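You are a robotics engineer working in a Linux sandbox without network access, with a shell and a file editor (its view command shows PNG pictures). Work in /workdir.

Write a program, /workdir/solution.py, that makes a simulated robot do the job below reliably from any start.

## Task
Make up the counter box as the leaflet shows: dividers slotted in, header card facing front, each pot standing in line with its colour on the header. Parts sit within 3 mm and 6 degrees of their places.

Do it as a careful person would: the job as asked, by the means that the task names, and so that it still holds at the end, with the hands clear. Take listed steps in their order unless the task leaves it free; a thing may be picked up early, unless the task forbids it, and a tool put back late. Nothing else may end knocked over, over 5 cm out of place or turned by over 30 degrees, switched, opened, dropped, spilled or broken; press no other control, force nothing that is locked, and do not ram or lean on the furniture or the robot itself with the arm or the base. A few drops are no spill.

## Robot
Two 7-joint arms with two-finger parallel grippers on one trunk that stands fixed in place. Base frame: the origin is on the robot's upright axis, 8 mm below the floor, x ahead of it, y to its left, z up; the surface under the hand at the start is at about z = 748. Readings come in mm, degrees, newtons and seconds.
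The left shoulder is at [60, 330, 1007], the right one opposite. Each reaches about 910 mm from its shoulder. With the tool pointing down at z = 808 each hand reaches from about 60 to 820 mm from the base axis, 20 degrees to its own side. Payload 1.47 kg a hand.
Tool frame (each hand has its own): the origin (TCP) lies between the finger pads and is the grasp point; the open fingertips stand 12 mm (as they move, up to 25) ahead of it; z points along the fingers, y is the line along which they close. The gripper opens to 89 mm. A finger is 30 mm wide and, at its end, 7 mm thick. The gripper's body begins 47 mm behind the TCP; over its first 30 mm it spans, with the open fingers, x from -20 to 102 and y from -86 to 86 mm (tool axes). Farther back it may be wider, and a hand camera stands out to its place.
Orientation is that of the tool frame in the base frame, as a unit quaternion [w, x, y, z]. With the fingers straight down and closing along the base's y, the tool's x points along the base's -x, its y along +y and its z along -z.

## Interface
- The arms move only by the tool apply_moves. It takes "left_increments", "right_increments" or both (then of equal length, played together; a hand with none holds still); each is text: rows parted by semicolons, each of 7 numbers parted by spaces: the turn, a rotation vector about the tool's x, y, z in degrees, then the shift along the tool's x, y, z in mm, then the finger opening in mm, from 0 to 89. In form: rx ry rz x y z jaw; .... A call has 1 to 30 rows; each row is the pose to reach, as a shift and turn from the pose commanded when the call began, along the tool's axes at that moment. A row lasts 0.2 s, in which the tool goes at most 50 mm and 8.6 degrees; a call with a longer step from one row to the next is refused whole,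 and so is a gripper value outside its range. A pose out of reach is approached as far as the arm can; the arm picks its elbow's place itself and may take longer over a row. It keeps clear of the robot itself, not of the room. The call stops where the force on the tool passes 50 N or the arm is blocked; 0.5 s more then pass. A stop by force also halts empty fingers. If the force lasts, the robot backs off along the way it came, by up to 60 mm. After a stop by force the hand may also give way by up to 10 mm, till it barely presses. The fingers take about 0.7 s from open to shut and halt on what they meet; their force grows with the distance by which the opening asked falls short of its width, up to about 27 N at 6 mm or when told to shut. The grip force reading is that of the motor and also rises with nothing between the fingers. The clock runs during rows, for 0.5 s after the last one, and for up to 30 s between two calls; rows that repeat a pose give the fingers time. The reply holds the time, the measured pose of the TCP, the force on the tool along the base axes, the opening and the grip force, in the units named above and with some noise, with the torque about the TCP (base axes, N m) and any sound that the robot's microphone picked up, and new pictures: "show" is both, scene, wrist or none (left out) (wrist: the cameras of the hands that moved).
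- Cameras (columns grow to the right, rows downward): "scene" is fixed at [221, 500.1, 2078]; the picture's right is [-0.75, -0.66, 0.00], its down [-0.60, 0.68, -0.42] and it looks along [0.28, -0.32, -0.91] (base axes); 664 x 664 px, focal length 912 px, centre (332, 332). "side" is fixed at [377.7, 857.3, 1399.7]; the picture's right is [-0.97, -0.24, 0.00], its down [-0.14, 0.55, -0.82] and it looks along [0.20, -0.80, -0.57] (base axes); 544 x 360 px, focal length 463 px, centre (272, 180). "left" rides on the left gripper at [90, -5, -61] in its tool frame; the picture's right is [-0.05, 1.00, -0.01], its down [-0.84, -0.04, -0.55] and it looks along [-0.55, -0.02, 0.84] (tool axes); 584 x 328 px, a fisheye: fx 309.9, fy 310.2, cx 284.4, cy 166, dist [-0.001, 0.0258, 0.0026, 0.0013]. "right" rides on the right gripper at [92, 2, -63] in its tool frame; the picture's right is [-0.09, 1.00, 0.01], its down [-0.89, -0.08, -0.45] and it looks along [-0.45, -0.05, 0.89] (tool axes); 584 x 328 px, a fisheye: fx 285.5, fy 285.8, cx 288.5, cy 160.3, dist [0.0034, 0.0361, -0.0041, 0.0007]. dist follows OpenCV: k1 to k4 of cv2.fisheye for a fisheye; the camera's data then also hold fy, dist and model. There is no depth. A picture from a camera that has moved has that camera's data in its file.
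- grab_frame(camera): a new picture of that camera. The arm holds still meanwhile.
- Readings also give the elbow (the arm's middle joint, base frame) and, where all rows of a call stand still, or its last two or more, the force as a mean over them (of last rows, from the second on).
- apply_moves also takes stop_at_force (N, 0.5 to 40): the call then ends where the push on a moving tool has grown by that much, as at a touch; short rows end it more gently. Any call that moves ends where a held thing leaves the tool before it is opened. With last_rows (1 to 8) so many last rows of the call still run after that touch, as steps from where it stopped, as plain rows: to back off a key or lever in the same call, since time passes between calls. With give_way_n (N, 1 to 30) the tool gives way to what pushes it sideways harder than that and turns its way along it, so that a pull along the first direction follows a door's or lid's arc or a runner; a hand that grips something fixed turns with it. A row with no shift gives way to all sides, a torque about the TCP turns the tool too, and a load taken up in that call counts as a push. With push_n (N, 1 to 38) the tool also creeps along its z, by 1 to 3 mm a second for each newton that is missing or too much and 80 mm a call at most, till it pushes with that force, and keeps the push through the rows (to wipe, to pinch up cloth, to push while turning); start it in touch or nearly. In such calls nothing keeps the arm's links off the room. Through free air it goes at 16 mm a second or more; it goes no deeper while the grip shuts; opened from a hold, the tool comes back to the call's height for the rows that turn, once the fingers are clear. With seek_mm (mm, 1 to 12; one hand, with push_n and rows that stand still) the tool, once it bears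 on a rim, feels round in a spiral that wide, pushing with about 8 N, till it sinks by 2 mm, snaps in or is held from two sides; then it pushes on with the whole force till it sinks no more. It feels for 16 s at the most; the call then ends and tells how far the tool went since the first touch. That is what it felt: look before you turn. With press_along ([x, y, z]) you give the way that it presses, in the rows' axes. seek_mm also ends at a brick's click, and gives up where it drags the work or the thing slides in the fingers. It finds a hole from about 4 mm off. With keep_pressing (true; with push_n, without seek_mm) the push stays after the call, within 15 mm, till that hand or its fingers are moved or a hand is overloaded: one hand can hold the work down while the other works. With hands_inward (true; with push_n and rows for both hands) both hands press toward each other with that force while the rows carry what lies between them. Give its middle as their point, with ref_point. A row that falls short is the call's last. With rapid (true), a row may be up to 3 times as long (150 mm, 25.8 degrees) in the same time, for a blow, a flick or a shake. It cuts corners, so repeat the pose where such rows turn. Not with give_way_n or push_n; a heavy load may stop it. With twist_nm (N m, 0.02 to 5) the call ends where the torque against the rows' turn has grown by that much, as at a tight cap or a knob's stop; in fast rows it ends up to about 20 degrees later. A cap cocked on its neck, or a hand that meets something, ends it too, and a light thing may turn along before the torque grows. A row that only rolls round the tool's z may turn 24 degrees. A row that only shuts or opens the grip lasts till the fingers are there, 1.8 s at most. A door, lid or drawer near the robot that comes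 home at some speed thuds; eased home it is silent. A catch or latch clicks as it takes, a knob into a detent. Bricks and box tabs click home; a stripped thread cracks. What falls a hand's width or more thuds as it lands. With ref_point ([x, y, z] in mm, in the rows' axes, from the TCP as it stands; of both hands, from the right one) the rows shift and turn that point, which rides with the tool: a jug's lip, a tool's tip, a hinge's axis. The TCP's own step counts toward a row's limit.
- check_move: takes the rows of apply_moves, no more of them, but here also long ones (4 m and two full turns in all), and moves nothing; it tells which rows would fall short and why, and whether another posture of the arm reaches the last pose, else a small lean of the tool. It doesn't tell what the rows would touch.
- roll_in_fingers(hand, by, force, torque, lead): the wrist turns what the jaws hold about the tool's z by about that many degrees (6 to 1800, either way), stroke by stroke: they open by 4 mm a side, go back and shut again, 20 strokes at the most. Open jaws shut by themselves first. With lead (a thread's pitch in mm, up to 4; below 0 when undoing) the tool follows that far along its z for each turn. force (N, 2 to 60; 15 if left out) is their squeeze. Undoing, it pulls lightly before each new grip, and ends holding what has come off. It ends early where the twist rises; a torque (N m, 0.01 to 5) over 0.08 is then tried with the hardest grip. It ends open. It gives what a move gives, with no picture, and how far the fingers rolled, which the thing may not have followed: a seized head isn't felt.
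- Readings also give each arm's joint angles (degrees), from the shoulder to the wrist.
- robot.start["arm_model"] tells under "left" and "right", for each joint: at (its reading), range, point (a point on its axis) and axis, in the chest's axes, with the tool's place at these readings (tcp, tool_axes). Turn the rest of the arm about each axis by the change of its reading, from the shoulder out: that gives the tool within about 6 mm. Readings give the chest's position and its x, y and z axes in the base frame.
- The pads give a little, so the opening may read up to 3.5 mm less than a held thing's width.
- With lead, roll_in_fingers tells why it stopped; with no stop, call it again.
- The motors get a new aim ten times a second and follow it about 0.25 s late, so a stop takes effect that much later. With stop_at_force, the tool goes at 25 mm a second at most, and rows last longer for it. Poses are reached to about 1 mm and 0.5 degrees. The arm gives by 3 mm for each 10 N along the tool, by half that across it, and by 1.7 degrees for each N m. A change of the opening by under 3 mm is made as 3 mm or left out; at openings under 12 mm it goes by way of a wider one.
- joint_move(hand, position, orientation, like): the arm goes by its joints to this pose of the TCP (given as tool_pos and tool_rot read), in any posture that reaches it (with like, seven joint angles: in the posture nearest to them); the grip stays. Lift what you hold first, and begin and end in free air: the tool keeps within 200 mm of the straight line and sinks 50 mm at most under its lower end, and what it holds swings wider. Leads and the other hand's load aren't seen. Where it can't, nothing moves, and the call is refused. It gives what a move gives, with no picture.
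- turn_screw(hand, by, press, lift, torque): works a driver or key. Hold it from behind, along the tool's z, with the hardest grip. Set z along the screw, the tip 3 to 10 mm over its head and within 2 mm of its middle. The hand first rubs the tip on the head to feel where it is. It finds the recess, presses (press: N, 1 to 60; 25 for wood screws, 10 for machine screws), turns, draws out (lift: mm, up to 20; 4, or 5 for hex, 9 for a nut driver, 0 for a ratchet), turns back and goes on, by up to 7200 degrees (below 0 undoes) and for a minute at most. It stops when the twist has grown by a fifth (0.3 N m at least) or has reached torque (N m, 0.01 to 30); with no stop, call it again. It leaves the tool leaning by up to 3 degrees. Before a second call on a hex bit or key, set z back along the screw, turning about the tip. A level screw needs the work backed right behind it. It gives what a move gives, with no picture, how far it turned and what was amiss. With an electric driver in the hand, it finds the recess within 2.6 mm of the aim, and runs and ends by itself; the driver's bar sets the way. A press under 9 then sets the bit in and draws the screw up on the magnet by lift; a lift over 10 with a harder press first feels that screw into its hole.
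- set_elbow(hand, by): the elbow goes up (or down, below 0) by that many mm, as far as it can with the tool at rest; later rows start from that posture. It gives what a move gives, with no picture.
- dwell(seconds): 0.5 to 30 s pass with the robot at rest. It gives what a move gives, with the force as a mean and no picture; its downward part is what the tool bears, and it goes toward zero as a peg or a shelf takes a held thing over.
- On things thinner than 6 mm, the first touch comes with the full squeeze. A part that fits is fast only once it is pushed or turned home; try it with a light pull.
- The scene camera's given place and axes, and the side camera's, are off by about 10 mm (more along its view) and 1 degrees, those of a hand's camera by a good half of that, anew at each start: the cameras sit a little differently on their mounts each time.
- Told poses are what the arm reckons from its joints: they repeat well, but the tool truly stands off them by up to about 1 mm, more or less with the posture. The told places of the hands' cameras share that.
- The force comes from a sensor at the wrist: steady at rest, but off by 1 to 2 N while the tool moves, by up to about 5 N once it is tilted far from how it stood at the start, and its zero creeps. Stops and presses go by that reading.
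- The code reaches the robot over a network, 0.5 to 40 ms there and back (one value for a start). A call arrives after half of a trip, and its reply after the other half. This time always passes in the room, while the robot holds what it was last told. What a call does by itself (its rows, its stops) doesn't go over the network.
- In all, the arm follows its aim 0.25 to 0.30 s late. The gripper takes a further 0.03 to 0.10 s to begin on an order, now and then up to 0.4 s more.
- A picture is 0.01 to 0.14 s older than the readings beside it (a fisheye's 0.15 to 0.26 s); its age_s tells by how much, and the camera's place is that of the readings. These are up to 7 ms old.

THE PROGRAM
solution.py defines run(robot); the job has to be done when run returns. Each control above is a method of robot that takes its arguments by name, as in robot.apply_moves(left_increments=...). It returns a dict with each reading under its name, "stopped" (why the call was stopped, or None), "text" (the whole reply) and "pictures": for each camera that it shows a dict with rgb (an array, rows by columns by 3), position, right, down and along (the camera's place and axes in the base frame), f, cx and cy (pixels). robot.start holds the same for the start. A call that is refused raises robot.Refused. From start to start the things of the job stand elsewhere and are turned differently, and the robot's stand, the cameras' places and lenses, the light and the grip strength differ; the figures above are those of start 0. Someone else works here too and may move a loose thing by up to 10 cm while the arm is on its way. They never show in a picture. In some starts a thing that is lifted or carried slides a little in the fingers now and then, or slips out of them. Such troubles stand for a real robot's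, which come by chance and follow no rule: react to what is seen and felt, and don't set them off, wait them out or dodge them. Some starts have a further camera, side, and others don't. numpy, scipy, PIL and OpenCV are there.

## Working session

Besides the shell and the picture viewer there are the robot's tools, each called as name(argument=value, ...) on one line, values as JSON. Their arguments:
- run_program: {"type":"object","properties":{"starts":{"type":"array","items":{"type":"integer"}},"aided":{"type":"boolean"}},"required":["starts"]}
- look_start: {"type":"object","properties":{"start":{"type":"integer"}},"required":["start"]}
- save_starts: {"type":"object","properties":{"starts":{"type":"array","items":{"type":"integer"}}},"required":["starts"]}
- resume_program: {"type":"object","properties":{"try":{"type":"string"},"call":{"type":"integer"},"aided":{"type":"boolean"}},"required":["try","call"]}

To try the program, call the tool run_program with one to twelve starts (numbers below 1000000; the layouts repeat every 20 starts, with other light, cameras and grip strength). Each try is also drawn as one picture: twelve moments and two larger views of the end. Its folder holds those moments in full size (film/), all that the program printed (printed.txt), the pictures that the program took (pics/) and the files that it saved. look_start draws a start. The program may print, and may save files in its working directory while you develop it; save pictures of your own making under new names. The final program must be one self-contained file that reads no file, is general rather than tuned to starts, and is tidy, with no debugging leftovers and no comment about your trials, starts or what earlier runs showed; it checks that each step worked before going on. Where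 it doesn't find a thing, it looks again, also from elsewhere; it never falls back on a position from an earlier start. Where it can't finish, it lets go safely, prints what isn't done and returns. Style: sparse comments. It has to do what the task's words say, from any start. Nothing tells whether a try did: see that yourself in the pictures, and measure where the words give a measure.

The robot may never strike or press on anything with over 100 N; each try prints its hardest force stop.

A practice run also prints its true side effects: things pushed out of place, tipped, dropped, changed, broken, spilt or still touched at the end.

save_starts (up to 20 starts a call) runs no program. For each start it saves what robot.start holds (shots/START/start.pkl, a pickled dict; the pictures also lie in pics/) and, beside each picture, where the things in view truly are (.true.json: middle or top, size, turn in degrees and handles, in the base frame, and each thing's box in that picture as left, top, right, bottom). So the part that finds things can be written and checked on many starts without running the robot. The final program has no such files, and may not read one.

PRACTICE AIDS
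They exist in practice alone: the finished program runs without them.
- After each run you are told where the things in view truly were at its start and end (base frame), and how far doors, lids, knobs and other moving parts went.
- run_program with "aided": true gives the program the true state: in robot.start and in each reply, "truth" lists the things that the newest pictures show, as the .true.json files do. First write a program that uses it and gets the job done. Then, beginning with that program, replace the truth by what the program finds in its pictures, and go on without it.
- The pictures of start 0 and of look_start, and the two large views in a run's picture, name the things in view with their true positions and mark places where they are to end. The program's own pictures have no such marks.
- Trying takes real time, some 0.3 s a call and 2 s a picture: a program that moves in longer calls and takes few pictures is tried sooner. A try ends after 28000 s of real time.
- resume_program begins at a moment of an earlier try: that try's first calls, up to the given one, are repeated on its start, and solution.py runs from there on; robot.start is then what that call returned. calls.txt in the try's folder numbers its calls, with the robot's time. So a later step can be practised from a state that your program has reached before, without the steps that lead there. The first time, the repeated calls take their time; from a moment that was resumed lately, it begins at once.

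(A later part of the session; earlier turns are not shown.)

```bash
cd /workdir && cat src/p3_view.py src/p4_match.py
```

```text
# ---------------------------------------------------------------- pictures

class View:
    """A picture with its camera; `arm.mount` corrects the told place of a hand camera."""

    def __init__(self, picture, arm=None):
        self.told, self.arm = told_camera(picture), arm
        self.tool, self.jaw = (arm.pose, arm.gap) if arm else (None, None)
        self.focal = np.array([picture["f"], picture.get("fy", picture["f"])])
        self.centre = np.array([picture["cx"], picture["cy"]])
        self.dist = np.array(picture["dist"]) if picture.get("model") == "fisheye" else None
        self.rgb = np.asarray(picture["rgb"], np.float32)
        self.size = np.array(self.rgb.shape[1::-1])
        self.cache = {}
        self.balance()
        self.free = np.ones(self.rgb.shape[:2], np.float32)
        if arm:
            self.free = self.without([Thing("fingers", self.tool, finger_blocks(self.jaw))]).free

    def without(self, things):
        """The same picture with these things masked out."""
        view, free = copy.copy(self), np.ones_like(self.free)
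        for thing in things:
            for b in thing.blocks:
                points = thing.pose(lattice(*(b + [[-1.5], [1.5]]).T, step=15))
                outline = self.project(points[(points - self.camera.p) @ self.camera.R[:, 2] > 20])
                if len(outline):
                    cv2.fillConvexPoly(free, cv2.convexHull(np.rint(outline).astype(np.int32)), 0)
        view.free = self.free * cv2.erode(free, np.ones((7, 7)))
        return view

    def balance(self):
        """Takes the grey table as white, then works out hue and saturation."""
        smooth = cv2.GaussianBlur(self.rgb, (0, 0), 0.8) + 2
        pixels = smooth[::4, ::4].reshape(-1, 3)
        pixels = pixels[(pixels.min(1) > 45) & (pixels.max(1) < 245)]
        tint = np.log(pixels / pixels[:, 1:2]) if len(pixels) else np.zeros((1, 3))
        white = np.zeros(3)
        for width in (0.3, 0.2, 0.12, 0.08, 0.08):
            near = np.linalg.norm(tint - white, axis=1) < width
            if near.sum() > 50:
                white = np.median(tint[near], axis=0)
        self.white = np.exp(white).astype(np.float32)
        self.colour = smooth / self.white
        self.hue, self.sat, self.value = cv2.split(cv2.cvtColor(self.colour, cv2.COLOR_RGB2HSV))

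    @property
    def camera(self):
        return self.told.nudged(self.arm.mount[:3], self.arm.mount[3:]) if self.arm else self.told

    def project(self, points, camera=None):
        camera = camera or self.camera
        c = (np.asarray(points) - camera.p) @ camera.R
        if self.dist is None:
            return self.centre + self.focal * c[..., :2] / np.maximum(c[..., 2:], 1e-3)
        r = np.maximum(np.hypot(c[..., 0], c[..., 1]), 1e-9)
        t = np.arctan2(r, c[..., 2])
        bent = t * np.polyval(np.r_[self.dist[::-1], 1], np.minimum(t * t, 2.0))
        return self.centre + self.focal * c[..., :2] * (bent / r)[..., None]

    def rays(self, uv):
        xy = (np.asarray(uv, float) - self.centre) / self.focal
        if self.dist is None:
            return unit(np.concatenate([xy, np.ones_like(xy[..., :1])], -1)) @ self.camera.R.T
        t = bent = np.linalg.norm(xy, axis=-1, keepdims=True)
        for _ in range(8):
            t = bent / np.polyval(np.r_[self.dist[::-1], 1], t * t)
        return np.concatenate([unit(xy) * np.sin(t), np.cos(t)], -1) @ self.camera.R.T

    def on_level(self, uv, z):
        d, eye = self.rays(uv), self.camera.p
        return eye + d * (z - eye[2]) / np.minimum(d[..., 2:], -1e-3)

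    def inside(self, uv, margin=3):
        return np.all((uv >= margin) & (uv <= self.size - 1 - margin), axis=-1)

    def clear(self, uv):
        return self.inside(uv) & (self.sample(self.free, uv, cv2.INTER_NEAREST) > 0)

    def feature(self, function, *arguments):
        if (function, arguments) not in self.cache:
            self.cache[function, arguments] = function(self, *arguments).astype(np.float32)
        return self.cache[function, arguments]

    def blurred(self, width, feature=None):
        if (width, feature) not in self.cache:
            image = self.feature(*feature) if feature else self.rgb
            self.cache[width, feature] = cv2.GaussianBlur(image, (0, 0), 0.7 * width)
        return self.cache[width, feature]

    @staticmethod
    def sample(image, uv, mode=cv2.INTER_LINEAR):
        flat = np.clip(uv, -10, 1e4).reshape(-1, 2).astype(np.float32)
        padded = np.pad(flat, ((0, -len(flat) % 1024), (0, 0))).reshape(-1, 1024, 2)
        out = cv2.remap(image, padded, None, mode, borderMode=cv2.BORDER_REPLICATE)
        return out.reshape(-1, *image.shape[2:])[:len(flat)].reshape(*uv.shape[:-1], *image.shape[2:])


# ---------------------------------------------------------------- matching

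def ramp(x, zero, one):
    return np.clip((x - zero) / (one - zero), 0, 1)


def hue_off(view, hue):
    return np.abs(wrap(view.hue - hue))


def brown(view):
    return ramp(hue_off(view, 32), 16, 10) * ramp(view.sat, 0.18, 0.36) * ramp(view.sat, 0.76, 0.66)


def warmth(view):
    return (view.colour[..., 0] - view.colour[..., 2]) * ramp(view.sat, 0.8, 0.7)


def dark(view):
    return ramp(view.value, 75, 50) * ramp(view.sat, 0.45, 0.3)


def pale(view):
    return ramp(view.sat, 0.3, 0.18)


def painted(view, colour):
    low = 0.48 if colour == "gold" else 0.28
    width = 13 if colour == "gold" else 24
    return ramp(hue_off(view, HUES[colour]), width, width - 7) * ramp(view.sat, low, low + 0.1)


def vivid(view):
    return np.max([painted(view, colour) for colour in HUES], axis=0)


def tint(view, colour):
    """How far each pixel leans towards the colour."""
    return view.blurred(0.7) / view.white @ np.cos(np.radians(HUES[colour] - np.array([0, 120, 240])))


BROWN, DARK, VIVID = (brown,), (dark,), (vivid,)


def top_scores(views, layers, yaws, level, area, cell=3.0):
    """Slides layers of (feature, height, points, weight) over the table; gives places and scores by yaw."""
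    r = int(np.ceil(max(np.linalg.norm(points, axis=1).max() for _, _, points, _ in layers) / cell)) + 2
    xs, ys = (lo + cell * np.arange(-r, int((hi - lo) / cell) + r + 1) for lo, hi in area)
    grid = np.stack(np.meshgrid(xs, ys, indexing="ij"), -1)
    maps = {}
    for feature, z, _, _ in layers:
        if (feature, z) not in maps:
            total, seen = np.zeros((2, *grid.shape[:2]), np.float32)
            points = np.dstack([grid, np.full(grid.shape[:2], level + z)])
            for view in views:
                uv = view.project(points)
                weight = view.clear(uv) * view.focal[0] ** 2 / np.sum((points - view.camera.p) ** 2, -1)
                total += view.sample(view.feature(*feature), uv) * weight
                seen += weight
            maps[feature, z] = total / np.maximum(seen, 1e-3)
    scores = []
    for yaw in yaws:
        kernels = {key: np.zeros((2 * r + 1, 2 * r + 1), np.float32) for key in maps}
        for feature, z, points, weight in layers:
            at = np.rint(points @ turn(yaw * EZ)[:2, :2].T / cell).astype(int) + r
            np.add.at(kernels[feature, z], tuple(at.T), weight / len(points))
        scores.append(sum(cv2.matchTemplate(maps[key], kernels[key], cv2.TM_CCORR) for key in maps))
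    return grid[r:-r, r:-r], np.array(scores)


def top_search(views, layers, yaws, level, area):
    places, scores = top_scores(views, layers, yaws, level, area)
    k, i, j = np.unravel_index(scores.argmax(), scores.shape)
    return flat_pose(*places[i, j], level, yaws[k]), scores[k, i, j]


def patch(x, y, hole=(0, 0)):
    points = lattice((-x, x), (-y, y), step=2.5)
    return points[(np.abs(points) >= hole).any(1)]


def around(point, reach):
    return [(v - reach, v + reach) for v in point[:2]]


def edge_normals(view, points, directions, camera=None):
    uv = view.project(points, camera)
    along = unit(view.project(points + 0.5 * directions, camera) - uv)
    return uv, along[..., ::-1] * [-1, 1]


def edge_strength(view, points, directions, width, feature=None):
    """The change of colour across edges or, given a feature, its rise towards their right side."""
    uv, normal = edge_normals(view, points, directions)
    image = view.blurred(width, feature)
    step = view.sample(image, uv + width * normal) - view.sample(image, uv - width * normal)
    step = step if feature else np.linalg.norm(step, axis=-1)
    return step / (np.abs(step) + 30)


def hidden(view, points, things):
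    behind = np.zeros(len(points), bool)
    for thing in things:
        back = thing.pose.inv()
        behind |= blocked(back(view.camera.p), back(points), thing.blocks)
    return behind


def depth_map(view, things):
    """How far each pixel sees before it meets one of the things; zero where the picture is masked."""
    depth = 1e4 * np.pad(view.free[1:-1, 1:-1], 1)
    rays = view.rays(np.indices(depth.shape)[::-1].transpose(1, 2, 0)).astype(np.float32)
    for thing in things:
        eye = thing.pose.inv()(view.camera.p)
        for b in thing.blocks:
            uv = view.project(thing.pose(lattice(*b.T, step=40)))
            (u0, v0), (u1, v1) = np.clip([uv.min(0) - 2, uv.max(0) + 3], 0, view.size).astype(int)
            t0, t1 = (b - eye)[:, None, None] / (rays[v0:v1, u0:u1] @ thing.pose.R + 1e-9)
            enters, leaves = np.minimum(t0, t1).max(-1), np.maximum(t0, t1).min(-1)
            part = depth[v0:v1, u0:u1]
            np.copyto(part, enters, where=(0 < enters) & (enters < np.minimum(leaves, part)))
    return depth


def climb(score, seeds, spans, pivot, rounds=12):
    """Lets many poses climb `score` in ever finer steps and weeds them out; gives the best and its score."""
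    chance = np.random.default_rng(0)
    p, R = np.array([seed.p for seed in seeds]), np.array([seed.R for seed in seeds])
    for k in range(rounds):
        count = max(16, 160 // len(p))
        steps = chance.normal(size=(len(p), count, 6)) * spans * 0.06 ** (k / rounds)
        steps[:, 0] = 0
        tried_R = R[:, None] @ turn(steps[..., 3:].reshape(-1, 3)).reshape(-1, count, 3, 3)
        tried_p = p[:, None] + (steps[..., :3] + pivot) @ R.transpose(0, 2, 1) - tried_R @ pivot
        scores = score(tried_p.reshape(-1, 3), tried_R.reshape(-1, 3, 3)).reshape(-1, count)
        kept = np.argsort(-scores.max(1))[:max(1, round(0.62 * len(p)))]
        best = kept, scores.argmax(1)[kept]
        p, R = tried_p[best], tried_R[best]
    return Pose(p[0], R[0]), scores.max()


def carried(p, R, points):
    return p[:, None] + points @ R.transpose(0, 2, 1)


def visible_edges(view, pose, edges, blocks, others=()):
    points = pose(edges[:, :3])
    return edges[view.clear(view.project(points)) & ~hidden(view, points, [Thing("", pose, blocks), *others])]


def edge_search(views, pose, edges, blocks, spans, others=(), pivot=(0, 0, 0), feature=None, finest=0.12):
    """Searches the pose that lays the model's edges on the pictures' edges.

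    spans: half ranges of shift and turn about `pivot`, in the model's axes. Gives the pose and its mean score.
    """
    spans, pivot = np.array(spans, float), np.array(pivot, float)
    lever = np.array([np.linalg.norm(np.cross(edges[:, :3] - pivot, axis), axis=1).max() for axis in np.eye(3)])
    per_mm = np.r_[np.ones(3), np.degrees(1 / np.maximum(lever, 1))]
    free = np.count_nonzero(spans)
    step = max(1.0, (np.prod(2 * (spans / per_mm)[spans > 0]) / 5000) ** (1 / free))
    score = 0.0
    while step > finest:
        axes = [np.arange(-np.ceil(s / (step * k)), np.ceil(s / (step * k)) + 0.5) * step * k
                for s, k in zip(spans, per_mm)]
        tries = np.stack(np.meshgrid(*axes, indexing="ij"), -1).reshape(-1, 6)
        R = pose.R @ turn(tries[:, 3:])
        p = pose(tries[:, :3] + pivot) - R @ pivot
        total, count = np.zeros(len(tries)), 0
        for view in views:
            seen = visible_edges(view, pose, edges, blocks, others)
            if len(seen):
                pixel = np.linalg.norm(pose.p - view.camera.p) / view.focal[0]
                width = max(1.0, round(1.4 * step / pixel) / 2)
                points, directions = carried(p, R, seen[:, :3]), carried(0 * p, R, seen[:, 3:])
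                total += edge_strength(view, points, directions, width, feature).sum(1)
                count += len(seen)
        total /= max(count, 1)
        best = total.argmax()
        pose, score = Pose(p[best], R[best]), total[best]
        spans, step = np.where(spans > 0, 1.99 * step * per_mm, 0), step / 2
    return pose, score


def trace(view, image, points, directions, brighter, reach, camera=None):
    """Finds, across each edge, the steepest rise of `image` towards the brighter side (else the right)."""
    uv, normal = edge_normals(view, points, directions, camera)
    if brighter is not None:
        normal *= np.sign(np.sum((view.project(points + 0.5 * brighter, camera) - uv) * normal, -1))[:, None]
    s = np.arange(-reach - 1, reach + 1.01, 0.25)
    values = view.sample(image, uv[:, None] + s[:, None] * normal[:, None], cv2.INTER_CUBIC)
    rise = values[:, 4:] - values[:, :-4]
    k = np.clip(rise.argmax(1), 1, rise.shape[1] - 2)
    before, peak, after = (rise[np.arange(len(k)), k + d] for d in (-1, 0, 1))
    at = s[k + 2] + 0.25 * np.clip(0.5 * (before - after) / np.minimum(before - 2 * peak + after, -1e-6), -1, 1)
    found = uv + at[:, None] * normal
    return found, normal, (peak > 6) & (peak >= before) & (peak >= after) & view.clear(found)


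# ---------------------------------------------------------------- the box

def liner_edges():
    """Rows of point, direction, brighter side and facing for the top of the liner."""
    rows = []
    for s in (-1, 1):
        for out, along, runs, gaps in (
                (s * EX, EY, [k * PITCH + d for k in range(-2, 3) for d in np.linspace(-16, 16, 5)], LONG.notches),
                (s * EY, EX, [d for d in np.linspace(-45, 45, 14) if abs(d) > 8], (0.0,))):
            inner, outer = out * np.r_[LINER_IN, 0], out * np.r_[LINER_OUT, 0]
            for d in runs:
                rows.append([outer + d * along, along, -out, 0 * EZ])
                rows.append([inner + d * along, along, out, -out])
            for d, e in itertools.product(gaps, (-1, 1)):
                rows.append([(inner + outer) / 2 + (d + 4.8 * e) * along, out, e * along, 0 * EZ])
    return np.array(rows)


LINER = liner_edges()
OUTLINE = np.abs(LINER[:, 0, :2] / LINER_OUT).max(1) > 0.999
BOX_LAYERS = [(BROWN, 0, patch(53, 132, (30, 110)), 0.7), (BROWN, 0, patch(30, 110), 0.3),
              (BROWN, 0, patch(69, 148, (58, 137)), -1.0)]


@dataclass
class Lock:
    """The liner as traced in one picture, and the box's pose as that camera alone has it."""
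    view: View
    box: Pose
    points: np.ndarray
    found: np.ndarray
    normals: np.ndarray

    def misfit(self, box, camera):
        return np.sum((self.view.project(box(self.points), camera) - self.found) * self.normals, -1)


def lock_box(view, guess, reaches=(4, 2, 1.5), others=()):
    camera, box, lock = view.camera, guess, None
    for reach in reaches:
        points, directions, brighter, facing = (LINER[:, k] @ box.R.T for k in range(4))
        points = points + box.p
        image = view.feature(warmth) if reach > 4 else view.blurred(0.7)[..., 0].copy()
        found, normals, ok = trace(view, image, points, directions, brighter, reach, camera)
        ok &= OUTLINE if reach > 4 else ~facing.any(1) | (np.sum(unit(camera.p - points) * facing, 1) > 0.15)
        ok &= ~hidden(view, points, others)
        if ok.sum() < 25:
            return None
        lock = Lock(view, box, LINER[ok, 0], found[ok], normals[ok])
        start = guess.inv() @ box
        fit = least_squares(lambda x: np.r_[lock.misfit(guess.nudged(x[:3], x[3:]), camera), x[:3] / 40, x[3:] / 2],
                            np.r_[start.p, rotvec(start.R)], loss="soft_l1" if reach > 4 else "cauchy",
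                            f_scale=0.5, max_nfev=30)
        box = lock.box = guess.nudged(fit.x[:3], fit.x[3:])
    good = np.abs(lock.misfit(box, camera)) < 0.8
    lengthwise = np.abs(LINER[ok, 2, 1]) > 0.5
    if good.mean() < 0.7 or min((good & lengthwise).sum(), (good & ~lengthwise).sum()) < 8:
        return None
    return Lock(view, box, lock.points[good], lock.found[good], lock.normals[good])


def calibrate(locks):
    """The level box and the camera mount that fit one hand's pictures best."""
    def misfit(x):
        box, mount, slips = flat_pose(*x[:4]), x[4:10], x[10:].reshape(-1, 6)
        parts = [lock.misfit(box, lock.view.told.nudged(mount[:3] + slip[:3], mount[3:] + slip[3:]))
                 for lock, slip in zip(locks, slips)]
        return np.r_[np.concatenate(parts), mount[:3] / 5, mount[3:] / 0.6, (slips / np.repeat([0.4, 0.1], 3)).ravel()]

    first = locks[0].box
    x = least_squares(misfit, np.r_[first.p, first.yaw, locks[0].view.arm.mount, np.zeros(6 * len(locks))]).x
    return flat_pose(*x[:4]), x[4:10]
```

```bash
cd /workdir && cat src/p5_find.py src/p6_bench.py
```

```text
# ---------------------------------------------------------------- cards

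def strips(x, y):
    """Points of the strips x[0] <= |x| <= x[1], y[0] <= |y| <= y[1]."""
    return np.vstack([lattice(x, y, step=2.5) * signs for signs in itertools.product((-1, 1), repeat=2)])


def rack_layers(kind, slots):
    """What a rack with cards in these slots looks like, by height over the cards' lower edge."""
    x, y = kind.rack
    end = kind.length / 2
    cards = np.vstack([patch(end - 3, 0) + [0, slot] for slot in slots])
    beyond = np.vstack([strips((end + 6, end + 16), (0, 0)) + [0, slot] for slot in slots])
    if kind is HEADER:
        patches = np.vstack([patch(21, 0) + [k * PITCH, 0] for k in range(-2, 3)])
        return [(VIVID, 60, patches, 0.3), (VIVID, 83, patches, 0.3), (DARK, 22, cards, 0.2), (DARK, 48, cards, 0.2),
                (DARK, 35, beyond, -0.2), (VIVID, 48, cards, -0.2), (VIVID, 95, cards, -0.2)]
    return [(BROWN, 12, patch(x - 2, y - 2), 0.4), (BROWN, 20, cards, 0.3), (BROWN, 34, cards, 0.3),
            (BROWN, 20, beyond, -0.3), (BROWN, 12, strips((0, x), (y + 12, y + 22)), -0.3),
            (BROWN, 12, strips((x + 14, x + 26), (y, y + 12)), -0.2)]


def card_edges(kind, step=6.0):
    edges = [block_edges(kind.block, step)]
    for x, side, face in itertools.product(kind.notches, (-1.8, 1.8), (-1.5, 1.5)):
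        edges.append(segment((x + side, face, kind.height / 2), (x + side, face, kind.height), step))
    for x in (-kind.length / 2, kind.length / 2):
        edges += [segment((x, -0.8, kind.height), (x, 0.8, kind.height), 0.5)]
    if kind is HEADER:
        for k in range(-2, 3):
            x = (k * PITCH - PATCH_WIDTH / 2, k * PITCH + PATCH_WIDTH / 2)
            edges += [segment((u, 1.5, PATCH_LOW + 4), (u, 1.5, PATCH_HIGH - 4), step) for u in x]
            edges += [segment((x[0] + 4, 1.5, z), (x[1] - 4, 1.5, z), 2 * step) for z in (PATCH_LOW, PATCH_HIGH)]
    return np.vstack(edges)


def rack_model(kind, slots):
    edges = [block_edges(rack_block(kind), 12)] + [card_edges(kind, 12) + slot * np.eye(6)[1] for slot in slots]
    return np.vstack(edges), [rack_block(kind)] + [kind.block + slot * EY for slot in slots]


def find_rack(views, kind, slots, yaws, table, area, others):
    """The pose of a rack with its cards, or None."""
    pose, likeness = top_search([view.without(others) for view in views], rack_layers(kind, slots),
                                yaws, table + RACK_FLOOR, area)
    if likeness < 0.45:
        return None
    edges, blocks = rack_model(kind, slots)
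    views = sorted(views, key=lambda view: -len(visible_edges(view, pose, edges, blocks, others))
                   / np.linalg.norm(view.camera.p - pose.p))[:3]
    pose, sharpness = edge_search(views, pose, edges, blocks, (10, 8, 0, 0, 0, 5), others)
    print('      rack',kind.name,round(likeness,2),round(sharpness,2))  #DEV
    return pose if sharpness > 0.3 else None


def read_header(views, pose, others):
    """The colours of the header's patches, from left to right as the robot sees them."""
    votes = np.zeros((5, len(HUES)))
    for view, k in itertools.product(views, range(5)):
        points = pose(lattice((-20, 20), (1.5, 1.5), (PATCH_LOW + 3, PATCH_HIGH - 3), step=5) + (2 - k) * PITCH * EX)
        uv = view.project(points)
        uv = uv[view.clear(uv) & ~hidden(view, points, others)]
        if len(uv) and pose.inv()(view.camera.p)[1] > 60:
            votes[k] += [view.sample(view.feature(painted, colour), uv).sum() for colour in HUES]
    return [list(HUES)[k] for k in linear_sum_assignment(-votes)[1]]


# ---------------------------------------------------------------- pots

def circle(count):
    angles = np.linspace(0, 2 * np.pi, count, endpoint=False)
    return np.column_stack([np.cos(angles), np.sin(angles), np.zeros(count)])


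def pot_edges(view, pose):
    """The borders of lid and stripe that face the camera, each running with the colour on its right."""
    eye, out = pose.inv()(view.camera.p), circle(40)
    rows = []
    for radius, z, side, least in ((18.45, 57.2, -1, 0), (18.45, 46.3, 1, 0), (17.8, 36.5, -1, 0.3), (17.8, 30.7, 1, 0.3)):
        points = radius * out + z * EZ
        keep = np.sum(unit(eye - points) * out, 1) > least
        if not rows and eye[2] > z:
            keep, side = ~keep, 1
        rows.append(np.hstack([points, side * np.cross(out, EZ)])[keep])
    return np.vstack(rows)


def fit_pot(view, guess, colour, spans=(6, 6, 0, 0, 0), others=()):
    """Lays lid and stripe on the picture, within `spans` of shift and tilt about the lid; None if no pot is there."""
    feature, lid, spans = (tint, colour), POT_HEIGHT * EZ, np.array(spans, float)
    start, _ = edge_search([view], guess, pot_edges(view, guess), [], np.r_[spans, 0], others, lid, feature, 0.6)
    rows = visible_edges(view, start, pot_edges(view, start), [], others)
    if len(rows) < 12:
        return None
    found, normals, ok = trace(view, view.feature(*feature), start(rows[:, :3]), rows[:, 3:] @ start.R.T, None, 3)

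    def placed(x):
        return start.nudged(lid + x[:3], (x[3], x[4], 0)).nudged(-lid)

    def misfit(x):
        return np.sum((view.project(placed(x)(rows[ok, :3])) - found[ok]) * normals[ok], 1)

    if ok.sum() < 12:
        return None
    x = least_squares(lambda x: np.r_[misfit(x), x / np.maximum(spans, 0.01)], np.zeros(5), loss="cauchy").x
    uv = view.project(placed(x)(np.vstack([r * circle(12) + lid for r in (7, 15)])))
    uv = uv[view.clear(uv)]
    filled = len(uv) > 6 and np.mean((view.sample(hue_off(view, HUES[colour]), uv) < 20)
                                     & (view.sample(view.sat, uv) > 0.2)) > 0.6
    return placed(x) if filled and (np.abs(misfit(x)) < 2).sum() > 0.6 * len(rows) else None


def pot_skin():
    """Rows of point, outward normal times area, and whether the pot is painted there."""
    rows = []
    for z, count, height, paint in ((55, 14, 5.5, 1), (49, 13, 5.5, 1), (41.5, 12, 9, 0), (33.6, 17, 6, 1),
                                    (22, 8, 7, 0), (6, 9, 7, 0)):
        rows += [(*(18.2 * out + z * EZ), *(out * height * 114 / count), paint) for out in circle(count)]
    for z, radius, count, area in ((57.5, 5, 4, 45), (57.5, 11, 9, 40), (57.5, 16, 14, 36), (0, 12, 8, -70)):
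        rows += [(*(radius * out + z * EZ), *(area * EZ), z > 0) for out in circle(count)]
    return np.array(rows)


POT_SKIN = pot_skin()
ALL_WAYS = [turn(137.5 * k * EZ) @ turn(np.degrees(np.arccos(c)) * EY) for k, c in enumerate(np.linspace(1, -1, 90))]


def lid_places(views, colour, table, area):
    """Where the views agree on a blob of this colour, the likeliest first."""
    disc = np.vstack([r * circle(3 * r)[:, :2] for r in (4, 9, 13, 16)])
    ring = np.vstack([r * circle(2 * r)[:, :2] for r in (23, 26)])
    feature = (painted, colour)
    for heights, least in (((POT_HEIGHT + 3,), 0.4), ((25, 45, 75, 95, 120), 0.12)):
        peaks = []
        for z in heights:
            places, (scores,) = top_scores(views, [(feature, z, disc, 1.0), (feature, z, ring, -0.7)], [0], table, area)
            while scores.max() > least:
                place = places[np.unravel_index(scores.argmax(), scores.shape)]
                peaks.append((scores.max(), *place, table + z))
                scores[np.linalg.norm(places - place, axis=-1) < 34] = 0
        yield from (np.array(peak[1:]) for peak in sorted(peaks, reverse=True)[:14])


def match_pot(views, colour, standing, seeds, others):
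    """The pose in which a pot explains the pictures best, and how well; `standing` wins a close call."""
    stacks = []
    for view in views:
        paint = view.feature(painted, colour)
        stacks.append(np.dstack([2 * paint - 1, view.feature(pale) - 1, depth_map(view, others)]))
    is_painted = POT_SKIN[:, 6] > 0

    def sums(p, R):
        points, normals = carried(p, R, POT_SKIN[:, :3]), carried(0 * p, R, POT_SKIN[:, 3:6])
        agreed, shown = np.zeros((2, len(p)))
        for view, stack in zip(views, stacks):
            seen, sight = view.sample(stack, view.project(points)), view.camera.p - points
            far = np.linalg.norm(sight, axis=-1)
            area = np.maximum(np.sum(normals * sight, -1), 0) / far * (far < seen[..., 2] + 3)
            agreed += np.sum(area * np.where(is_painted, seen[..., 0], seen[..., 1]), 1)
            shown += area @ is_painted
        return agreed, shown

    fits = []
    for starts, spans, liking in (([standing] if standing else [], (4, 4, 0, 0, 0, 0), 1.2), (seeds, (6, 6, 6, 12, 12, 0), 1)):
        if starts:
            pose, score = climb(lambda p, R: sums(p, R)[0], starts, spans, 48 * EZ)
            fits.append((score * liking, score / (sums(pose.p[None], pose.R[None])[1][0] + 150), pose))
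            if fits[-1][1] > 0.75:
                break
    _, likeness, pose = max(fits, key=lambda fit: fit[0])
    print('      match',colour,len(views),[(round(f[0]),round(float(f[1]),2)) for f in fits],pose(29*EZ).round(),round(np.degrees(np.arccos(pose.R[2,2])))) if len(fits)>1 or likeness<.75 else None  #DEV
    return pose, likeness


def best_views(views, point, others, count=4):
    seeing = [view for view in views
              if view.clear(view.project(point + 12 * circle(4))).all() and not hidden(view, point[None], others)[0]]
    return sorted(seeing, key=lambda view: np.linalg.norm(view.camera.p - point))[:count]


def ground(box, point):
    """The point on the table, or on the floor of the box, below `point`."""
    inside = np.all(np.abs(box.inv()(point)[:2]) < LINER_IN)
    return np.r_[point[:2], box.p[2] - (DEPTH if inside else RIM)]


def find_pots(views, colour, box, area, others):
    """The two pots of one colour, standing or not, as far as they are seen."""
    found, spent = {}, []
    masked = [view.without([thing for thing in others if thing.kind is HEADER]) for view in views]
    for lid in lid_places(masked, colour, box.p[2] - RIM, area):
        near, known = best_views(views, lid, others), [*others, *found]
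        in_reach = np.hypot(lid[0] - 60, abs(lid[1]) - 330) < 880
        if near and in_reach and clearance(lid[None], known + spent) > 3:
            seeds = [Pose(lid - R @ (48 * EZ), R) for R in ALL_WAYS] if len(near) > 1 else []
            pose, likeness = match_pot(near, colour, Pose(ground(box, lid)), seeds, known)
            if likeness > 0.5 and clearance(pose([15 * EZ, 43 * EZ]), known) > 6:
                found[Thing(f"{colour} pot", pose, POT, colour)] = likeness
            else:
                spent.append(Thing("no pot", Pose(lid), [block(*[(-20, 20)] * 3)]))
        if sum(likeness > 0.72 for likeness in found.values()) == 2:
            break
    return sorted(found, key=found.get)[-2:]


def upturned_pot(views, place, others):
    """Whether a pot's pale bottom shows where a lid would be."""
    disc = np.vstack([r * circle(8) for r in (6, 13)]) + place + POT_HEIGHT * EZ
    near = best_views(views, disc.mean(0), others)
    return len(near) > 1 and all(view.sample(view.feature(pale), view.project(disc)).mean() > 0.8 for view in near)


# ---------------------------------------------------------------- the bench

TABLE_GUESS = 745.0
FREE_AIR = 70.0
WORK_AREA = ((380, 980), (-700, 600))


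class Bench:
    """Both arms, what is known to stand on the table, and moves through free air."""

    def __init__(self, robot):
        self.robot = robot
        self.arms = [Arm(robot, name) for name in ("left", "right")]
        self.things = []
        self.box = Thing("box", flat_pose(600, 0, TABLE_GUESS + RIM, 0), BOX)

    def other(self, arm):
        return self.arms[arm is self.arms[0]]

    def table(self, arm=None):
        return (arm.box if arm else self.box.pose).p[2] - RIM

    @property
    def area(self):
        x, y, _ = self.box.pose.p
        return (x - 280, x + 380), (y - 500, y + 500)

    def obstacles(self, *but):
        top = Thing("table", flat_pose(0, 0, self.table(), 0), [block((-2000, 2000), (-2000, 2000), (-100, 0))])
        return [thing for thing in (top, self.box, *self.things) if thing not in but]

    def crowding(self, poses, jaw, *but, spare=0.0):
        """Grows as the hand comes near other things at these poses; without bound where it would touch them."""
        room = min(clearance(pose(hand_points(jaw)), self.obstacles(*but), 10) for pose in poses) + spare
        return np.inf if room < 2 else max(0.0, 10 - room) / 4

    def bare_spots(self, thing, radius):
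        """Free places on the table in front of the box and beside it."""
        spots = self.box.pose(lattice((-180, 20), (-300, 300), (-RIM, -RIM), step=50))
        things = self.obstacles(thing)[1:]
        return [spot for spot in spots if spot[0] > 420 and clearance(spot + 10 * EZ[None], things, radius) >= radius]

    def look(self, arm):
        return View(self.robot.grab_frame(camera=arm.name)["pictures"][arm.name], arm)

    def route(self, arm, goal, levels):
        """Up, across and down; the wrist never turns through its far stop."""
        stops = [pose.shifted((level - pose.p[2]) * EZ) for pose, level in zip((arm.aim, goal), levels)]
        yaws = [tool_yaw(pose.R) for pose in stops]
        if abs(yaws[1] - yaws[0]) > 120:
            stops.insert(1, Pose((stops[0].p + stops[1].p) / 2, tool_rot(np.mean(yaws), 15)))
        path, here = [], arm.aim
        for stop in (*stops, goal):
            far, turned = here.gap(stop)
            count = int(np.ceil(max(far / 20, turned / 7.5) - 1e-6))
            path += [here.towards(stop, k / count) for k in range(1, count + 1)]
            here = stop
        margin = min(10.0, arm.slack(goal), arm.slack(arm.aim))
        return [arm.within_reach(pose, margin) for pose in path] or [goal]

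    def travel(self, arm, goal, jaw=None, rest=2):
        """Takes the lowest way on which hand and load pass everything, and a pot wherever it may stand."""
        points = hand_points(round(arm.gap if jaw is None else max(jaw, arm.gap)))
        if arm.load:
            points = np.vstack([points, arm.hold(skin(arm.load.blocks, 10))])
        things = [*self.obstacles(arm.load), self.other(arm).hand]
        needed = min(14.0, *(clearance(pose(points), things) for pose in (arm.aim, goal))) - 1
        low = [pose.p[2] + max(0.0, self.table() + FREE_AIR - pose(points)[:, 2].min()) for pose in (arm.aim, goal)]
        ways = []
        for levels in (low, *([max(low) + rise] * 2 for rise in (0, 12, 25, 50, 80, 120))):
            path = self.route(arm, goal, levels)
            ways.append((min(clearance(pose(points), things) for pose in path), path))
            if ways[-1][0] >= needed:
                break
        print('      tight way',arm.name,needed,[round(w[0],1) for w in ways]) if ways[-1][0]<needed else None  #DEV
        stopped = arm.glide(max(ways, key=lambda way: way[0])[1], jaw, rest)
        if stopped:
            raise Trouble(f"the {arm.name} arm was stopped on its way: {stopped}")

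    def relocate(self, arm, goal, jaw=None):
        """Takes an empty hand to the goal from high up, which also sets its posture right."""
        def raised(pose):
            return arm.within_reach(pose.shifted(max(0.0, self.table() + 200 - pose.p[2]) * EZ))

        if arm.aim.gap(raised(arm.aim))[0] > 5:
            self.travel(arm, raised(arm.aim), rest=0)
        arm.swing(raised(goal))
        self.travel(arm, goal, jaw)
        arm.aside = False

    def reach_out(self, arm, goal, jaw):
        if arm.aside or arm.awkward:
            self.relocate(arm, goal, jaw)
        else:
            self.travel(arm, goal, jaw)

    def park(self, arm):
        if arm.aside != "parked":
            self.relocate(arm, Pose((400, arm.side * 620, self.table() + 240), tool_rot(arm.side * 30, 0)))
            arm.aside = "parked"

    def grasp(self, arm, thing, tool, width):
        """Goes on from a pose that is ready for it, and backs off again if that fails."""
        goal, jaw = thing.pose @ tool, arm.jaw
        near = goal.nudged(-22 * EZ)
        arm.move(near, step=15, angle=4)
        short = arm.feel(goal, 6, 5)
        if short > 4 or not arm.grip(thing, thing.pose.inv() @ arm.aim, width):
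            arm.set_jaw(jaw)
            arm.move(near)
            raise Trouble(f"the fingers missed the {thing.name}")

    def set_down(self, arm, place, start, jaw):
        """Lowers the load from `start` above the place until it bears, and lets go."""
        def tool(height):
            return place.shifted(height * EZ) @ arm.hold.inv()

        arm.feel(tool(start), 6, 5)
        arm.settle(tool(start))
        if arm.feel(tool(4), 5, 5) > 4:
            arm.move(tool(start), step=10)
            raise Trouble(f"the {arm.load.name} met something on its way down")
        arm.feel(tool(-8), 4, 1.5)
        say(arm,f'   lowered {(arm.pose@arm.hold).p[2]-place.p[2]:.1f}')  #DEV
        arm.release(place, jaw)

    def view_from(self, arm, target, yaw, tilt, distance):
        """Looks at the target, more slantwise and more from the shoulder's side if the reach asks for it."""
        for _ in range(12):
            pose = arm.eye_pose(target, yaw, tilt, distance)
            if arm.slack(pose) > 25:
                break
            yaw, tilt = yaw + 0.15 * wrap(arm.bearing(target) - yaw), min(tilt + 4, 45)
        self.relocate(arm, arm.within_reach(pose), OPEN)
        return self.look(arm)

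    def box_in(self, view):
        """The box's pose as this picture has it, or as the arm knew it."""
        known = view.arm.box
        lock = lock_box(view, known, others=[*self.things, self.other(view.arm).hand])
        print('      lock',view.arm.name,lock and (len(lock.points),(known.inv()@lock.box).p,rotvec((known.inv()@lock.box).R)))  #DEV
        if lock is None or np.any(np.array(known.gap(lock.box)) > (4, 1.5)):
            return known
        x = least_squares(lambda x: np.r_[lock.misfit(known.nudged(x[:3], x[3:]), view.camera), x[:3], x[3:] / 0.2],
                          np.zeros(6)).x
        return known.nudged(x[:3], x[3:])

    def find_box(self):
        by_name = {arm.name: arm for arm in self.arms}
        views = [View(picture, by_name.get(name)) for name, picture in self.robot.start["pictures"].items()]
        for arm in self.arms:
            arm.centre_wrist()
        for arm in (*self.arms, None):
            pose, score = top_search(views, BOX_LAYERS, np.arange(-40, 41, 2), TABLE_GUESS + RIM, WORK_AREA)
            if score > 0.35:
                self.box.pose = pose
                return
            if arm:
                self.park(self.other(arm))
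                views.append(self.view_from(arm, np.array([600, arm.side * 150, TABLE_GUESS]), 0, 10, 420))
        raise Trouble("the box was not found")

    def calibrate(self, arm):
        """Finds the box exactly, and with it how the arm's camera sits; gives the pictures."""
        self.park(self.other(arm))
        views, locks, guess = [], [], self.box.pose
        for attempt, (turned, tilt, distance) in enumerate(
                ((0, 5, 280), (-55, 10, 230), (0, -18, 210), (55, 10, 230), (0, 25, 240), (-25, 0, 250), (25, 0, 250))):
            if attempt > 4 and len(locks) > 3:
                break
            views.append(self.view_from(arm, guess.p, 0.6 * arm.bearing(guess.p) + turned, tilt, distance))
            if not locks:
                guess, _ = top_search(views[-1:], BOX_LAYERS, guess.yaw + np.arange(-10, 11), guess.p[2],
                                      around(guess.p, 60))
            lock = lock_box(views[-1], guess, (14, 7, 3, 2, 1.5))
            if lock and len(lock.points) > 60:
                locks.append(lock)
                guess = flat_pose(*lock.box.p, lock.box.yaw)
        if len(locks) < 3:
            raise Trouble(f"the {arm.name} camera did not make out the box")
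        arm.box, arm.mount = calibrate(locks)
        print('calibrated',arm.name,len(locks),arm.box.p,round(arm.box.yaw,2),arm.mount)  #DEV
        self.box.pose = arm.box
        return views

    def views_round(self, arm, target, distance=240):
        """Pictures of one place from three sides."""
        self.park(self.other(arm))
        return [self.view_from(arm, target, 0.6 * arm.bearing(target) + turned, tilt, distance)
                for turned, tilt in ((-60, 28), (0, 0), (60, 28))]

    def overview(self, arm, shift=0.0):
        """Pictures of the arm's side of the table."""
        self.park(self.other(arm))
        views = []
        for x, y, tilt in ((170, 130, 20), (100, 330, 10), (-90, 240, 0)):
            target = self.box.pose((x + shift / 2, arm.side * (y + shift), -20))
            views.append(self.view_from(arm, target, 0.4 * arm.bearing(target), tilt, 350))
        return views
```

```bash
cd /workdir && cat src/p7_plan.py src/p8_cards.py
```

```text
# ---------------------------------------------------------------- grips

POT_JAW, POT_LOOSE, POT_WIDE = 50, 44, 58
HOVER = 50.0


def tipped(point, angle):
    """A turn about the x axis through `point`."""
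    return Pose(point) @ Pose(R=turn(angle * EX)) @ Pose(-np.asarray(point, float))


def cheapest(options, extra):
    """The best of (cost, choice) options; `extra` tells the costs that are slow to work out."""
    best = (np.inf, None)
    for cost, choice in sorted(options, key=lambda option: option[0]):
        if cost >= best[0]:
            break
        best = min(best, (cost + extra(choice), choice), key=lambda option: option[0])
    return best


@dataclass
class CardGrip:
    """How to take a card. One that stands far off is hooked by its top and tipped forward with its rack."""
    arm: Arm
    kind: Kind
    tool: Pose
    flip: Pose
    tip: float = 0.0
    hook: float = 0.0

    @property
    def jaw(self):
        return 28 if self.hook else 20

    def poses(self, card):
        """Ready, round the card, gripping it, and with the card drawn out."""
        towards = np.sign(card.inv()(self.arm.shoulder)[1])
        round_it = card @ tipped(self.kind.height * EZ, -towards * self.hook)
        round_it = round_it.nudged(towards * self.hook / 5 * EY)
        held = card @ tipped((0, towards * self.kind.rack[1], -RACK_FLOOR), -towards * self.tip)
        return [pose @ self.tool for pose in (round_it.nudged(45 * EZ), round_it, held, held.nudged(24 * EZ))]


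def card_tool(kind, offset, side, lean):
    R = tool_rot(side, lean)
    depth = (18 if kind is SHORT else 21) - 15 * np.sin(np.radians(lean))
    return Pose((offset, 0, kind.height - depth) - tip_depth(3) * R[:, 2], R)


def plan_card(bench, card, seat):
    """The easiest grip with which one arm both takes the card and puts it in its seat."""
    kind, options = card.kind, []
    offsets = (-23, -20) if kind is SHORT else range(-100, 101, 20)
    flips = [Pose()] if kind is HEADER else [Pose(), flat_pose(0, 0, 0, 180)]
    for arm, side, offset, lean, flip in itertools.product(bench.arms, (0, 180), offsets, range(0, 41, 5), flips):
        tool = card_tool(kind, offset * (-1 if side else 1), side, lean)
        seated = arm.box @ seat @ flip @ tool
        cost = (arm.strain(seated, seated.shifted((DEPTH + HOVER) * EZ))
                + abs(offset - 10 * (kind is not SHORT)) / 45 + abs(lean - 15) / 15)
        for tip in (0,) if kind is SHORT else (0, 12, 18, 24):
            for hook in range(tip, 49, 6) if tip else (0,):
                grip = CardGrip(arm, kind, tool, flip, tip, hook)
                strain = arm.strain(*grip.poses(card.pose)[1:]) if cost < np.inf else cost
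                if strain < np.inf:
                    options.append((cost + strain + 2 * bool(tip) + tip / 20 + hook / 20, grip))
                    if arm.slack(grip.poses(card.pose)[1]) > 25:
                        break

    def crowding(grip):
        seated = bench.box.pose @ seat @ grip.flip @ grip.tool
        return max(bench.crowding(grip.poses(card.pose)[:3], grip.jaw, card), bench.crowding([seated], 14, card))

    best = cheapest(options, crowding)
    if best[1] is None:
        raise Trouble(f"no hand can get at the {kind.name}")
    g=best[1]; print('   plan',kind.name,g.arm.name,round(best[0],1),'off',g.tool(tip_depth(3)*EZ)[0].round(),'lean',np.degrees(np.arcsin(g.tool.R[0,2])).round(),'tip',g.tip,g.hook,[round(g.arm.slack(p)) for p in g.poses(card.pose)])  #DEV
    return best[1]


def pot_tool(lean):
    """The fingers stay on the lid, above the walls of a cell."""
    R = tool_rot(0, lean)
    depth = 14 - 15 * np.sin(np.radians(lean))
    return Pose((POT_HEIGHT - depth) * EZ - tip_depth(2 * POT_RADIUS) * R[:, 2], R)


def best_turn(bench, arm, pot, place, tool, jaw):
    """Cost and pose of the best way round to have the hand on a pot that stands at `place`."""
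    def crowding(pose):
        over_rim = clearance((pose @ tool)(hand_points(jaw)), [bench.box], 5)
        return bench.crowding([pose @ tool], jaw, pot, bench.box) + (np.inf if over_rim < 0 else (5 - over_rim) / 4)

    poses = [flat_pose(*place, bench.box.pose.yaw + yaw) for yaw in range(-135, 136, 15)]
    return cheapest([(arm.strain(pose @ tool, (pose @ tool).shifted(65 * EZ)) + abs(pose.yaw) / 200, pose)
                     for pose in poses], crowding)


def plan_pot(bench, arm, pot, place, jaw):
    """Cost and grip for taking a standing pot and setting it down at `place` with this arm."""
    def both_ends(tool):
        taking = best_turn(bench, arm, pot, pot.pose.p, tool, jaw)[0]
        return taking if taking == np.inf else taking + best_turn(bench, arm, pot, place, tool, POT_LOOSE)[0]

    return cheapest([(abs(lean - 9) / 12, pot_tool(lean)) for lean in range(5, 31, 5)], both_ends)


def plan_rest(bench, arm, pot, tool):
    """Cost and pose for setting a pot on the table: standing if the grip allows, else with its lid to the robot."""
    slant = np.degrees(np.arctan2(tool.R[2, 0], -tool.R[2, 2]))
    leans = [(0, slant)] * int(abs(slant) < 64) + [(6, np.clip(slant - 90 * np.sign(slant), -35, 50))] * int(abs(slant) > 40)
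    options = []
    for (cost, lean), yaw, spot in itertools.product(leans, range(-120, 121, 30), bench.bare_spots(pot, 55)):
        R = tool_rot(yaw, lean) @ tool.R.T
        upright = abs(R[2, 2])
        middle = spot + (POT_HEIGHT / 2 * upright + POT_RADIUS * np.sqrt(max(0, 1 - upright ** 2))) * EZ
        pose = Pose(middle - POT_HEIGHT / 2 * R[:, 2], R)
        cost += bool(cost) * abs(wrap(heading(-R[:, 2]))) / 40 + abs(spot[1]) / 250 + np.linalg.norm(spot - pot.pose.p) / 400
        options.append((cost, pose))
    return cheapest(options, lambda pose: arm.strain(pose @ tool) + bench.crowding([pose @ tool], POT_WIDE, pot)
                    if arm.strain(pose @ tool) < np.inf else np.inf)


def plan_rescue(bench, pot):
    """Arm, grip and opening for picking up a pot in whatever pose; None if there is no way."""
    options, rests = [], {}
    for arm, spin, slant in itertools.product(bench.arms, range(0, 360, 15), range(-165, 166, 15)):
        R = tool_rot(spin, slant)
        down = -(pot.pose.R @ R)[2, 2]
        strain = arm.strain(pot.pose @ Pose(35 * EZ - 19 * R[:, 2], R)) if down > 0.55 else np.inf
        for along, depth, jaw in itertools.product((8, 18, 30, 42, 51), (9, 5, 1), (POT_WIDE, POT_LOOSE + 2)):
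            if strain < np.inf:
                cost = (strain + 2 * (1 - down) + abs(along - 33) / 15 + (9 - depth) / 4 + (POT_WIDE - jaw) / 8
                        + 6 * (abs(slant) > 64))
                options.append((cost, (arm, Pose(along * EZ + (depth - tip_depth(37)) * R[:, 2], R), jaw, slant)))

    def extra(choice):
        arm, tool, jaw, slant = choice
        poses = [(pot.pose @ tool).nudged(-back * EZ) for back in (0, 20, 45)]
        cost = bench.crowding(poses[:1], jaw, pot, spare=1.5)
        if cost == np.inf or bench.crowding(poses[1:], jaw, pot, spare=1.5) + arm.strain(*poses) == np.inf:
            return np.inf
        if (arm, slant) not in rests:
            rests[arm, slant] = plan_rest(bench, arm, pot, tool)[0] - 6 * (abs(slant) > 64)
        return cost + rests[arm, slant]

    cost, choice = cheapest(options, extra)
    if choice: print('   rescue plan',pot.name,pot.pose(29*EZ).round(),'axis',pot.pose.R[:,2],choice[0].name,round(cost,1),'slant',choice[3],'jaw',choice[2],'tips',choice[1](24*EZ).round(),'z',(pot.pose@choice[1]).R[:,2],'rest',round(rests[choice[0],choice[3]],1))  #DEV
    return choice and choice[:3]


# ---------------------------------------------------------------- dividers and header

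class Cards:
    """The cards of one kind: finds them in their rack and slots them into the box."""

    def __init__(self, bench, kind):
        self.bench, self.kind = bench, kind
        self.rack = Thing("rack", None, [rack_block(kind)])
        self.waiting = {slot: Thing(kind.name, None, [kind.block], kind) for slot in kind.slots}
        self.fresh = False

    @property
    def parts(self):
        return [self.rack, *self.waiting.values()]

    def others(self):
        return [thing for thing in (self.bench.box, *self.bench.things) if thing not in self.parts]

    def stand(self, pose):
        if self.rack.pose is None:
            self.bench.things += self.parts
        self.rack.pose = pose
        for slot, card in self.waiting.items():
            card.pose = pose.nudged(slot * EY)

    def find(self, views):
        """Searches the whole table, or round the place where the rack last stood."""
        last = self.rack.pose
        if last:
            yaws, area = last.yaw + np.arange(-45, 46, 3), around(last.p, 130)
        else:
            yaws, area = np.arange(30, 151, 3) if self.kind is HEADER else np.arange(0, 180, 3), self.bench.area
        pose = find_rack(views, self.kind, list(self.waiting), yaws, self.bench.table(), area, self.others())
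        if pose:
            self.stand(pose)
        return pose is not None

    def sight(self, arm):
        """A fresh look at the rack from some way off, and from elsewhere if need be."""
        target, views = self.rack.pose(self.kind.height / 2 * EZ), []
        for turned, distance in ((0, 300), (-30, 360), (30, 360)):
            views.append(self.bench.view_from(arm, target, 0.4 * arm.bearing(target) + turned, 28, distance))
            if self.find(views):
                return
        raise Trouble(f"the {self.kind.name} was not found in its rack")

    def next_card(self):
        return min(self.waiting.items(), key=lambda item: np.linalg.norm(item[1].pose.p - self.bench.box.pose.p))

    def take(self, seat):
        bench, (slot, card) = self.bench, self.next_card()
        arm = plan_card(bench, card, seat).arm
        if not self.fresh:
            bench.park(bench.other(arm))
            self.sight(arm)
        self.fresh = False
        grip = plan_card(bench, card, seat)
        arm = grip.arm
        if not bench.other(arm).aside:
            bench.park(bench.other(arm))
        bench.reach_out(arm, grip.poses(card.pose)[0], grip.jaw)
        view = bench.look(arm)
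        edges, blocks = rack_model(self.kind, self.waiting)
        level = self.rack.pose.shifted((bench.table(arm) + RACK_FLOOR - self.rack.pose.p[2]) * EZ)
        pose, sharpness = edge_search([view], level, edges, blocks, (7, 6, 0, 0, 0, 3), self.others())
        print('      hover',round(sharpness,2),(level.inv()@pose).p,round((level.inv()@pose).yaw,1))  #DEV
        if sharpness < 0.3:
            raise Trouble(f"the {self.kind.name} is not where it was")
        self.stand(pose)
        ready, round_it, held, drawn = grip.poses(card.pose)
        arm.move(ready.towards(round_it, 0.4))
        if arm.feel(round_it, 6, 5) > 3:
            arm.move(ready)
            raise Trouble(f"the fingers met something at the {self.kind.name}")
        if grip.tip:
            arm.move(held, step=5, angle=2.5, rest=1)
        if not arm.grip(card, grip.tool, 3):
            arm.set_jaw(grip.jaw)
            arm.move(drawn)
            raise Trouble(f"the fingers missed the {self.kind.name}")
        del self.waiting[slot]
        arm.move(drawn, step=5)
        say(arm,'   drawn')  #DEV
        self.fresh = True
        return grip

    def post(self, helper, *hands):
        """Puts the idle hand where its camera sees the box and the card above it."""
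        bench, target = self.bench, self.bench.box.pose(45 * EZ)
        liked = 110 if self.kind is SHORT else 135
        options = []
        for distance, tilt, yaw in itertools.product((290, 340, 390, 440), (68, 60), range(95, 146, 10)):
            pose = helper.eye_pose(target, bench.box.pose.yaw + helper.side * yaw, -tilt, distance)
            there = helper.aim.gap(pose)[0] < 3
            options.append((distance / 50 + abs(yaw - liked) / 15 - tilt / 10 - 2.5 * there, there, pose))
        for _, there, pose in sorted(options, key=lambda option: option[0]):
            points = pose(hand_points(OPEN))
            if helper.slack(pose) > 15 and clearance(points, bench.obstacles()) > 20 and clearance(points, hands, 70) > 55:
                if not there:
                    bench.relocate(helper, pose, OPEN)
                helper.aside = "watching"
                return
        raise Trouble("the idle hand has no place to watch from")

    def measure(self, arm, card, guess, box, spans, pivot):
        """The card's pose in the frame of `arm`, from the other hand's camera; None if it is not seen."""
        view = self.bench.look(self.bench.other(arm))
        across = self.bench.box_in(view) @ box.inv()
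        others = [Thing(thing.name, across @ thing.pose, thing.blocks)
                  for thing in (self.bench.box, arm.hand, *self.bench.things) if thing is not card]
        edges = card_edges(self.kind, 4)
        for scale in (1, 2.5):
            pose, sharpness = edge_search([view], across @ guess, edges, card.blocks, scale * np.array(spans), others, pivot)
            d=guess.inv()@across.inv()@pose; print('      measure',round(sharpness,2),d.p,rotvec(d.R))  #DEV
            if sharpness > 0.25:
                return across.inv() @ pose
        return None

    def slot_in(self, arm, seat):
        bench, card, box = self.bench, arm.load, arm.box
        for x, y in ((0, 0), (-1.2, 0), (0, 1.2), (0, -1.2), (1.5, 0), (-2.5, 0), (0, 2.4), (0, -2.4)):
            def tool(height):
                return box.nudged((x - (self.kind is SHORT), y, height)) @ seat @ arm.hold.inv()

            self.post(bench.other(arm), Thing("hand", tool(DEPTH + HOVER), arm.hand.blocks), arm.hand)
            bench.travel(arm, tool(DEPTH + HOVER))
            card.pose = arm.pose @ arm.hold
            box = bench.box_in(bench.look(arm))
            pinch = arm.hold.inv()(tip_depth(3) * EZ)
            pose = self.measure(arm, card, card.pose, box, (10, 0, 8, 0, 6, 0), pinch)
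            if pose and np.any(np.array(pose.gap(card.pose)) > 2.5):
                arm.hold = arm.pose.inv() @ pose
            arm.move(tool(DEPTH + 5), step=12, angle=3)
            arm.settle(tool(DEPTH + 5))
            short = (arm.feel(tool(DEPTH - 8), 5, 2) or arm.feel(tool(5), 9, 5) or arm.feel(tool(-4), 9, 2))
            height = (box.inv() @ arm.pose @ arm.hold).p[2] + DEPTH
            say(arm,f'   inserted {short:.1f} {height:.1f}')  #DEV
            if height < 4:
                break
            arm.move(tool(DEPTH + HOVER), step=10)
        else:
            raise Trouble(f"the {self.kind.name} would not go into its slot")
        arm.set_jaw(14)
        card.pose, arm.load = box @ seat, None
        arm.move(arm.within_reach(arm.aim.shifted(60 * EZ)), step=15, rest=2)
        self.measure(arm, card, card.pose, box, (0, 0, 6, 0, 3, 0), (0, 0, 0))

    def fit(self, seat):
        grip = self.take(seat)
        self.slot_in(grip.arm, seat @ grip.flip)
```

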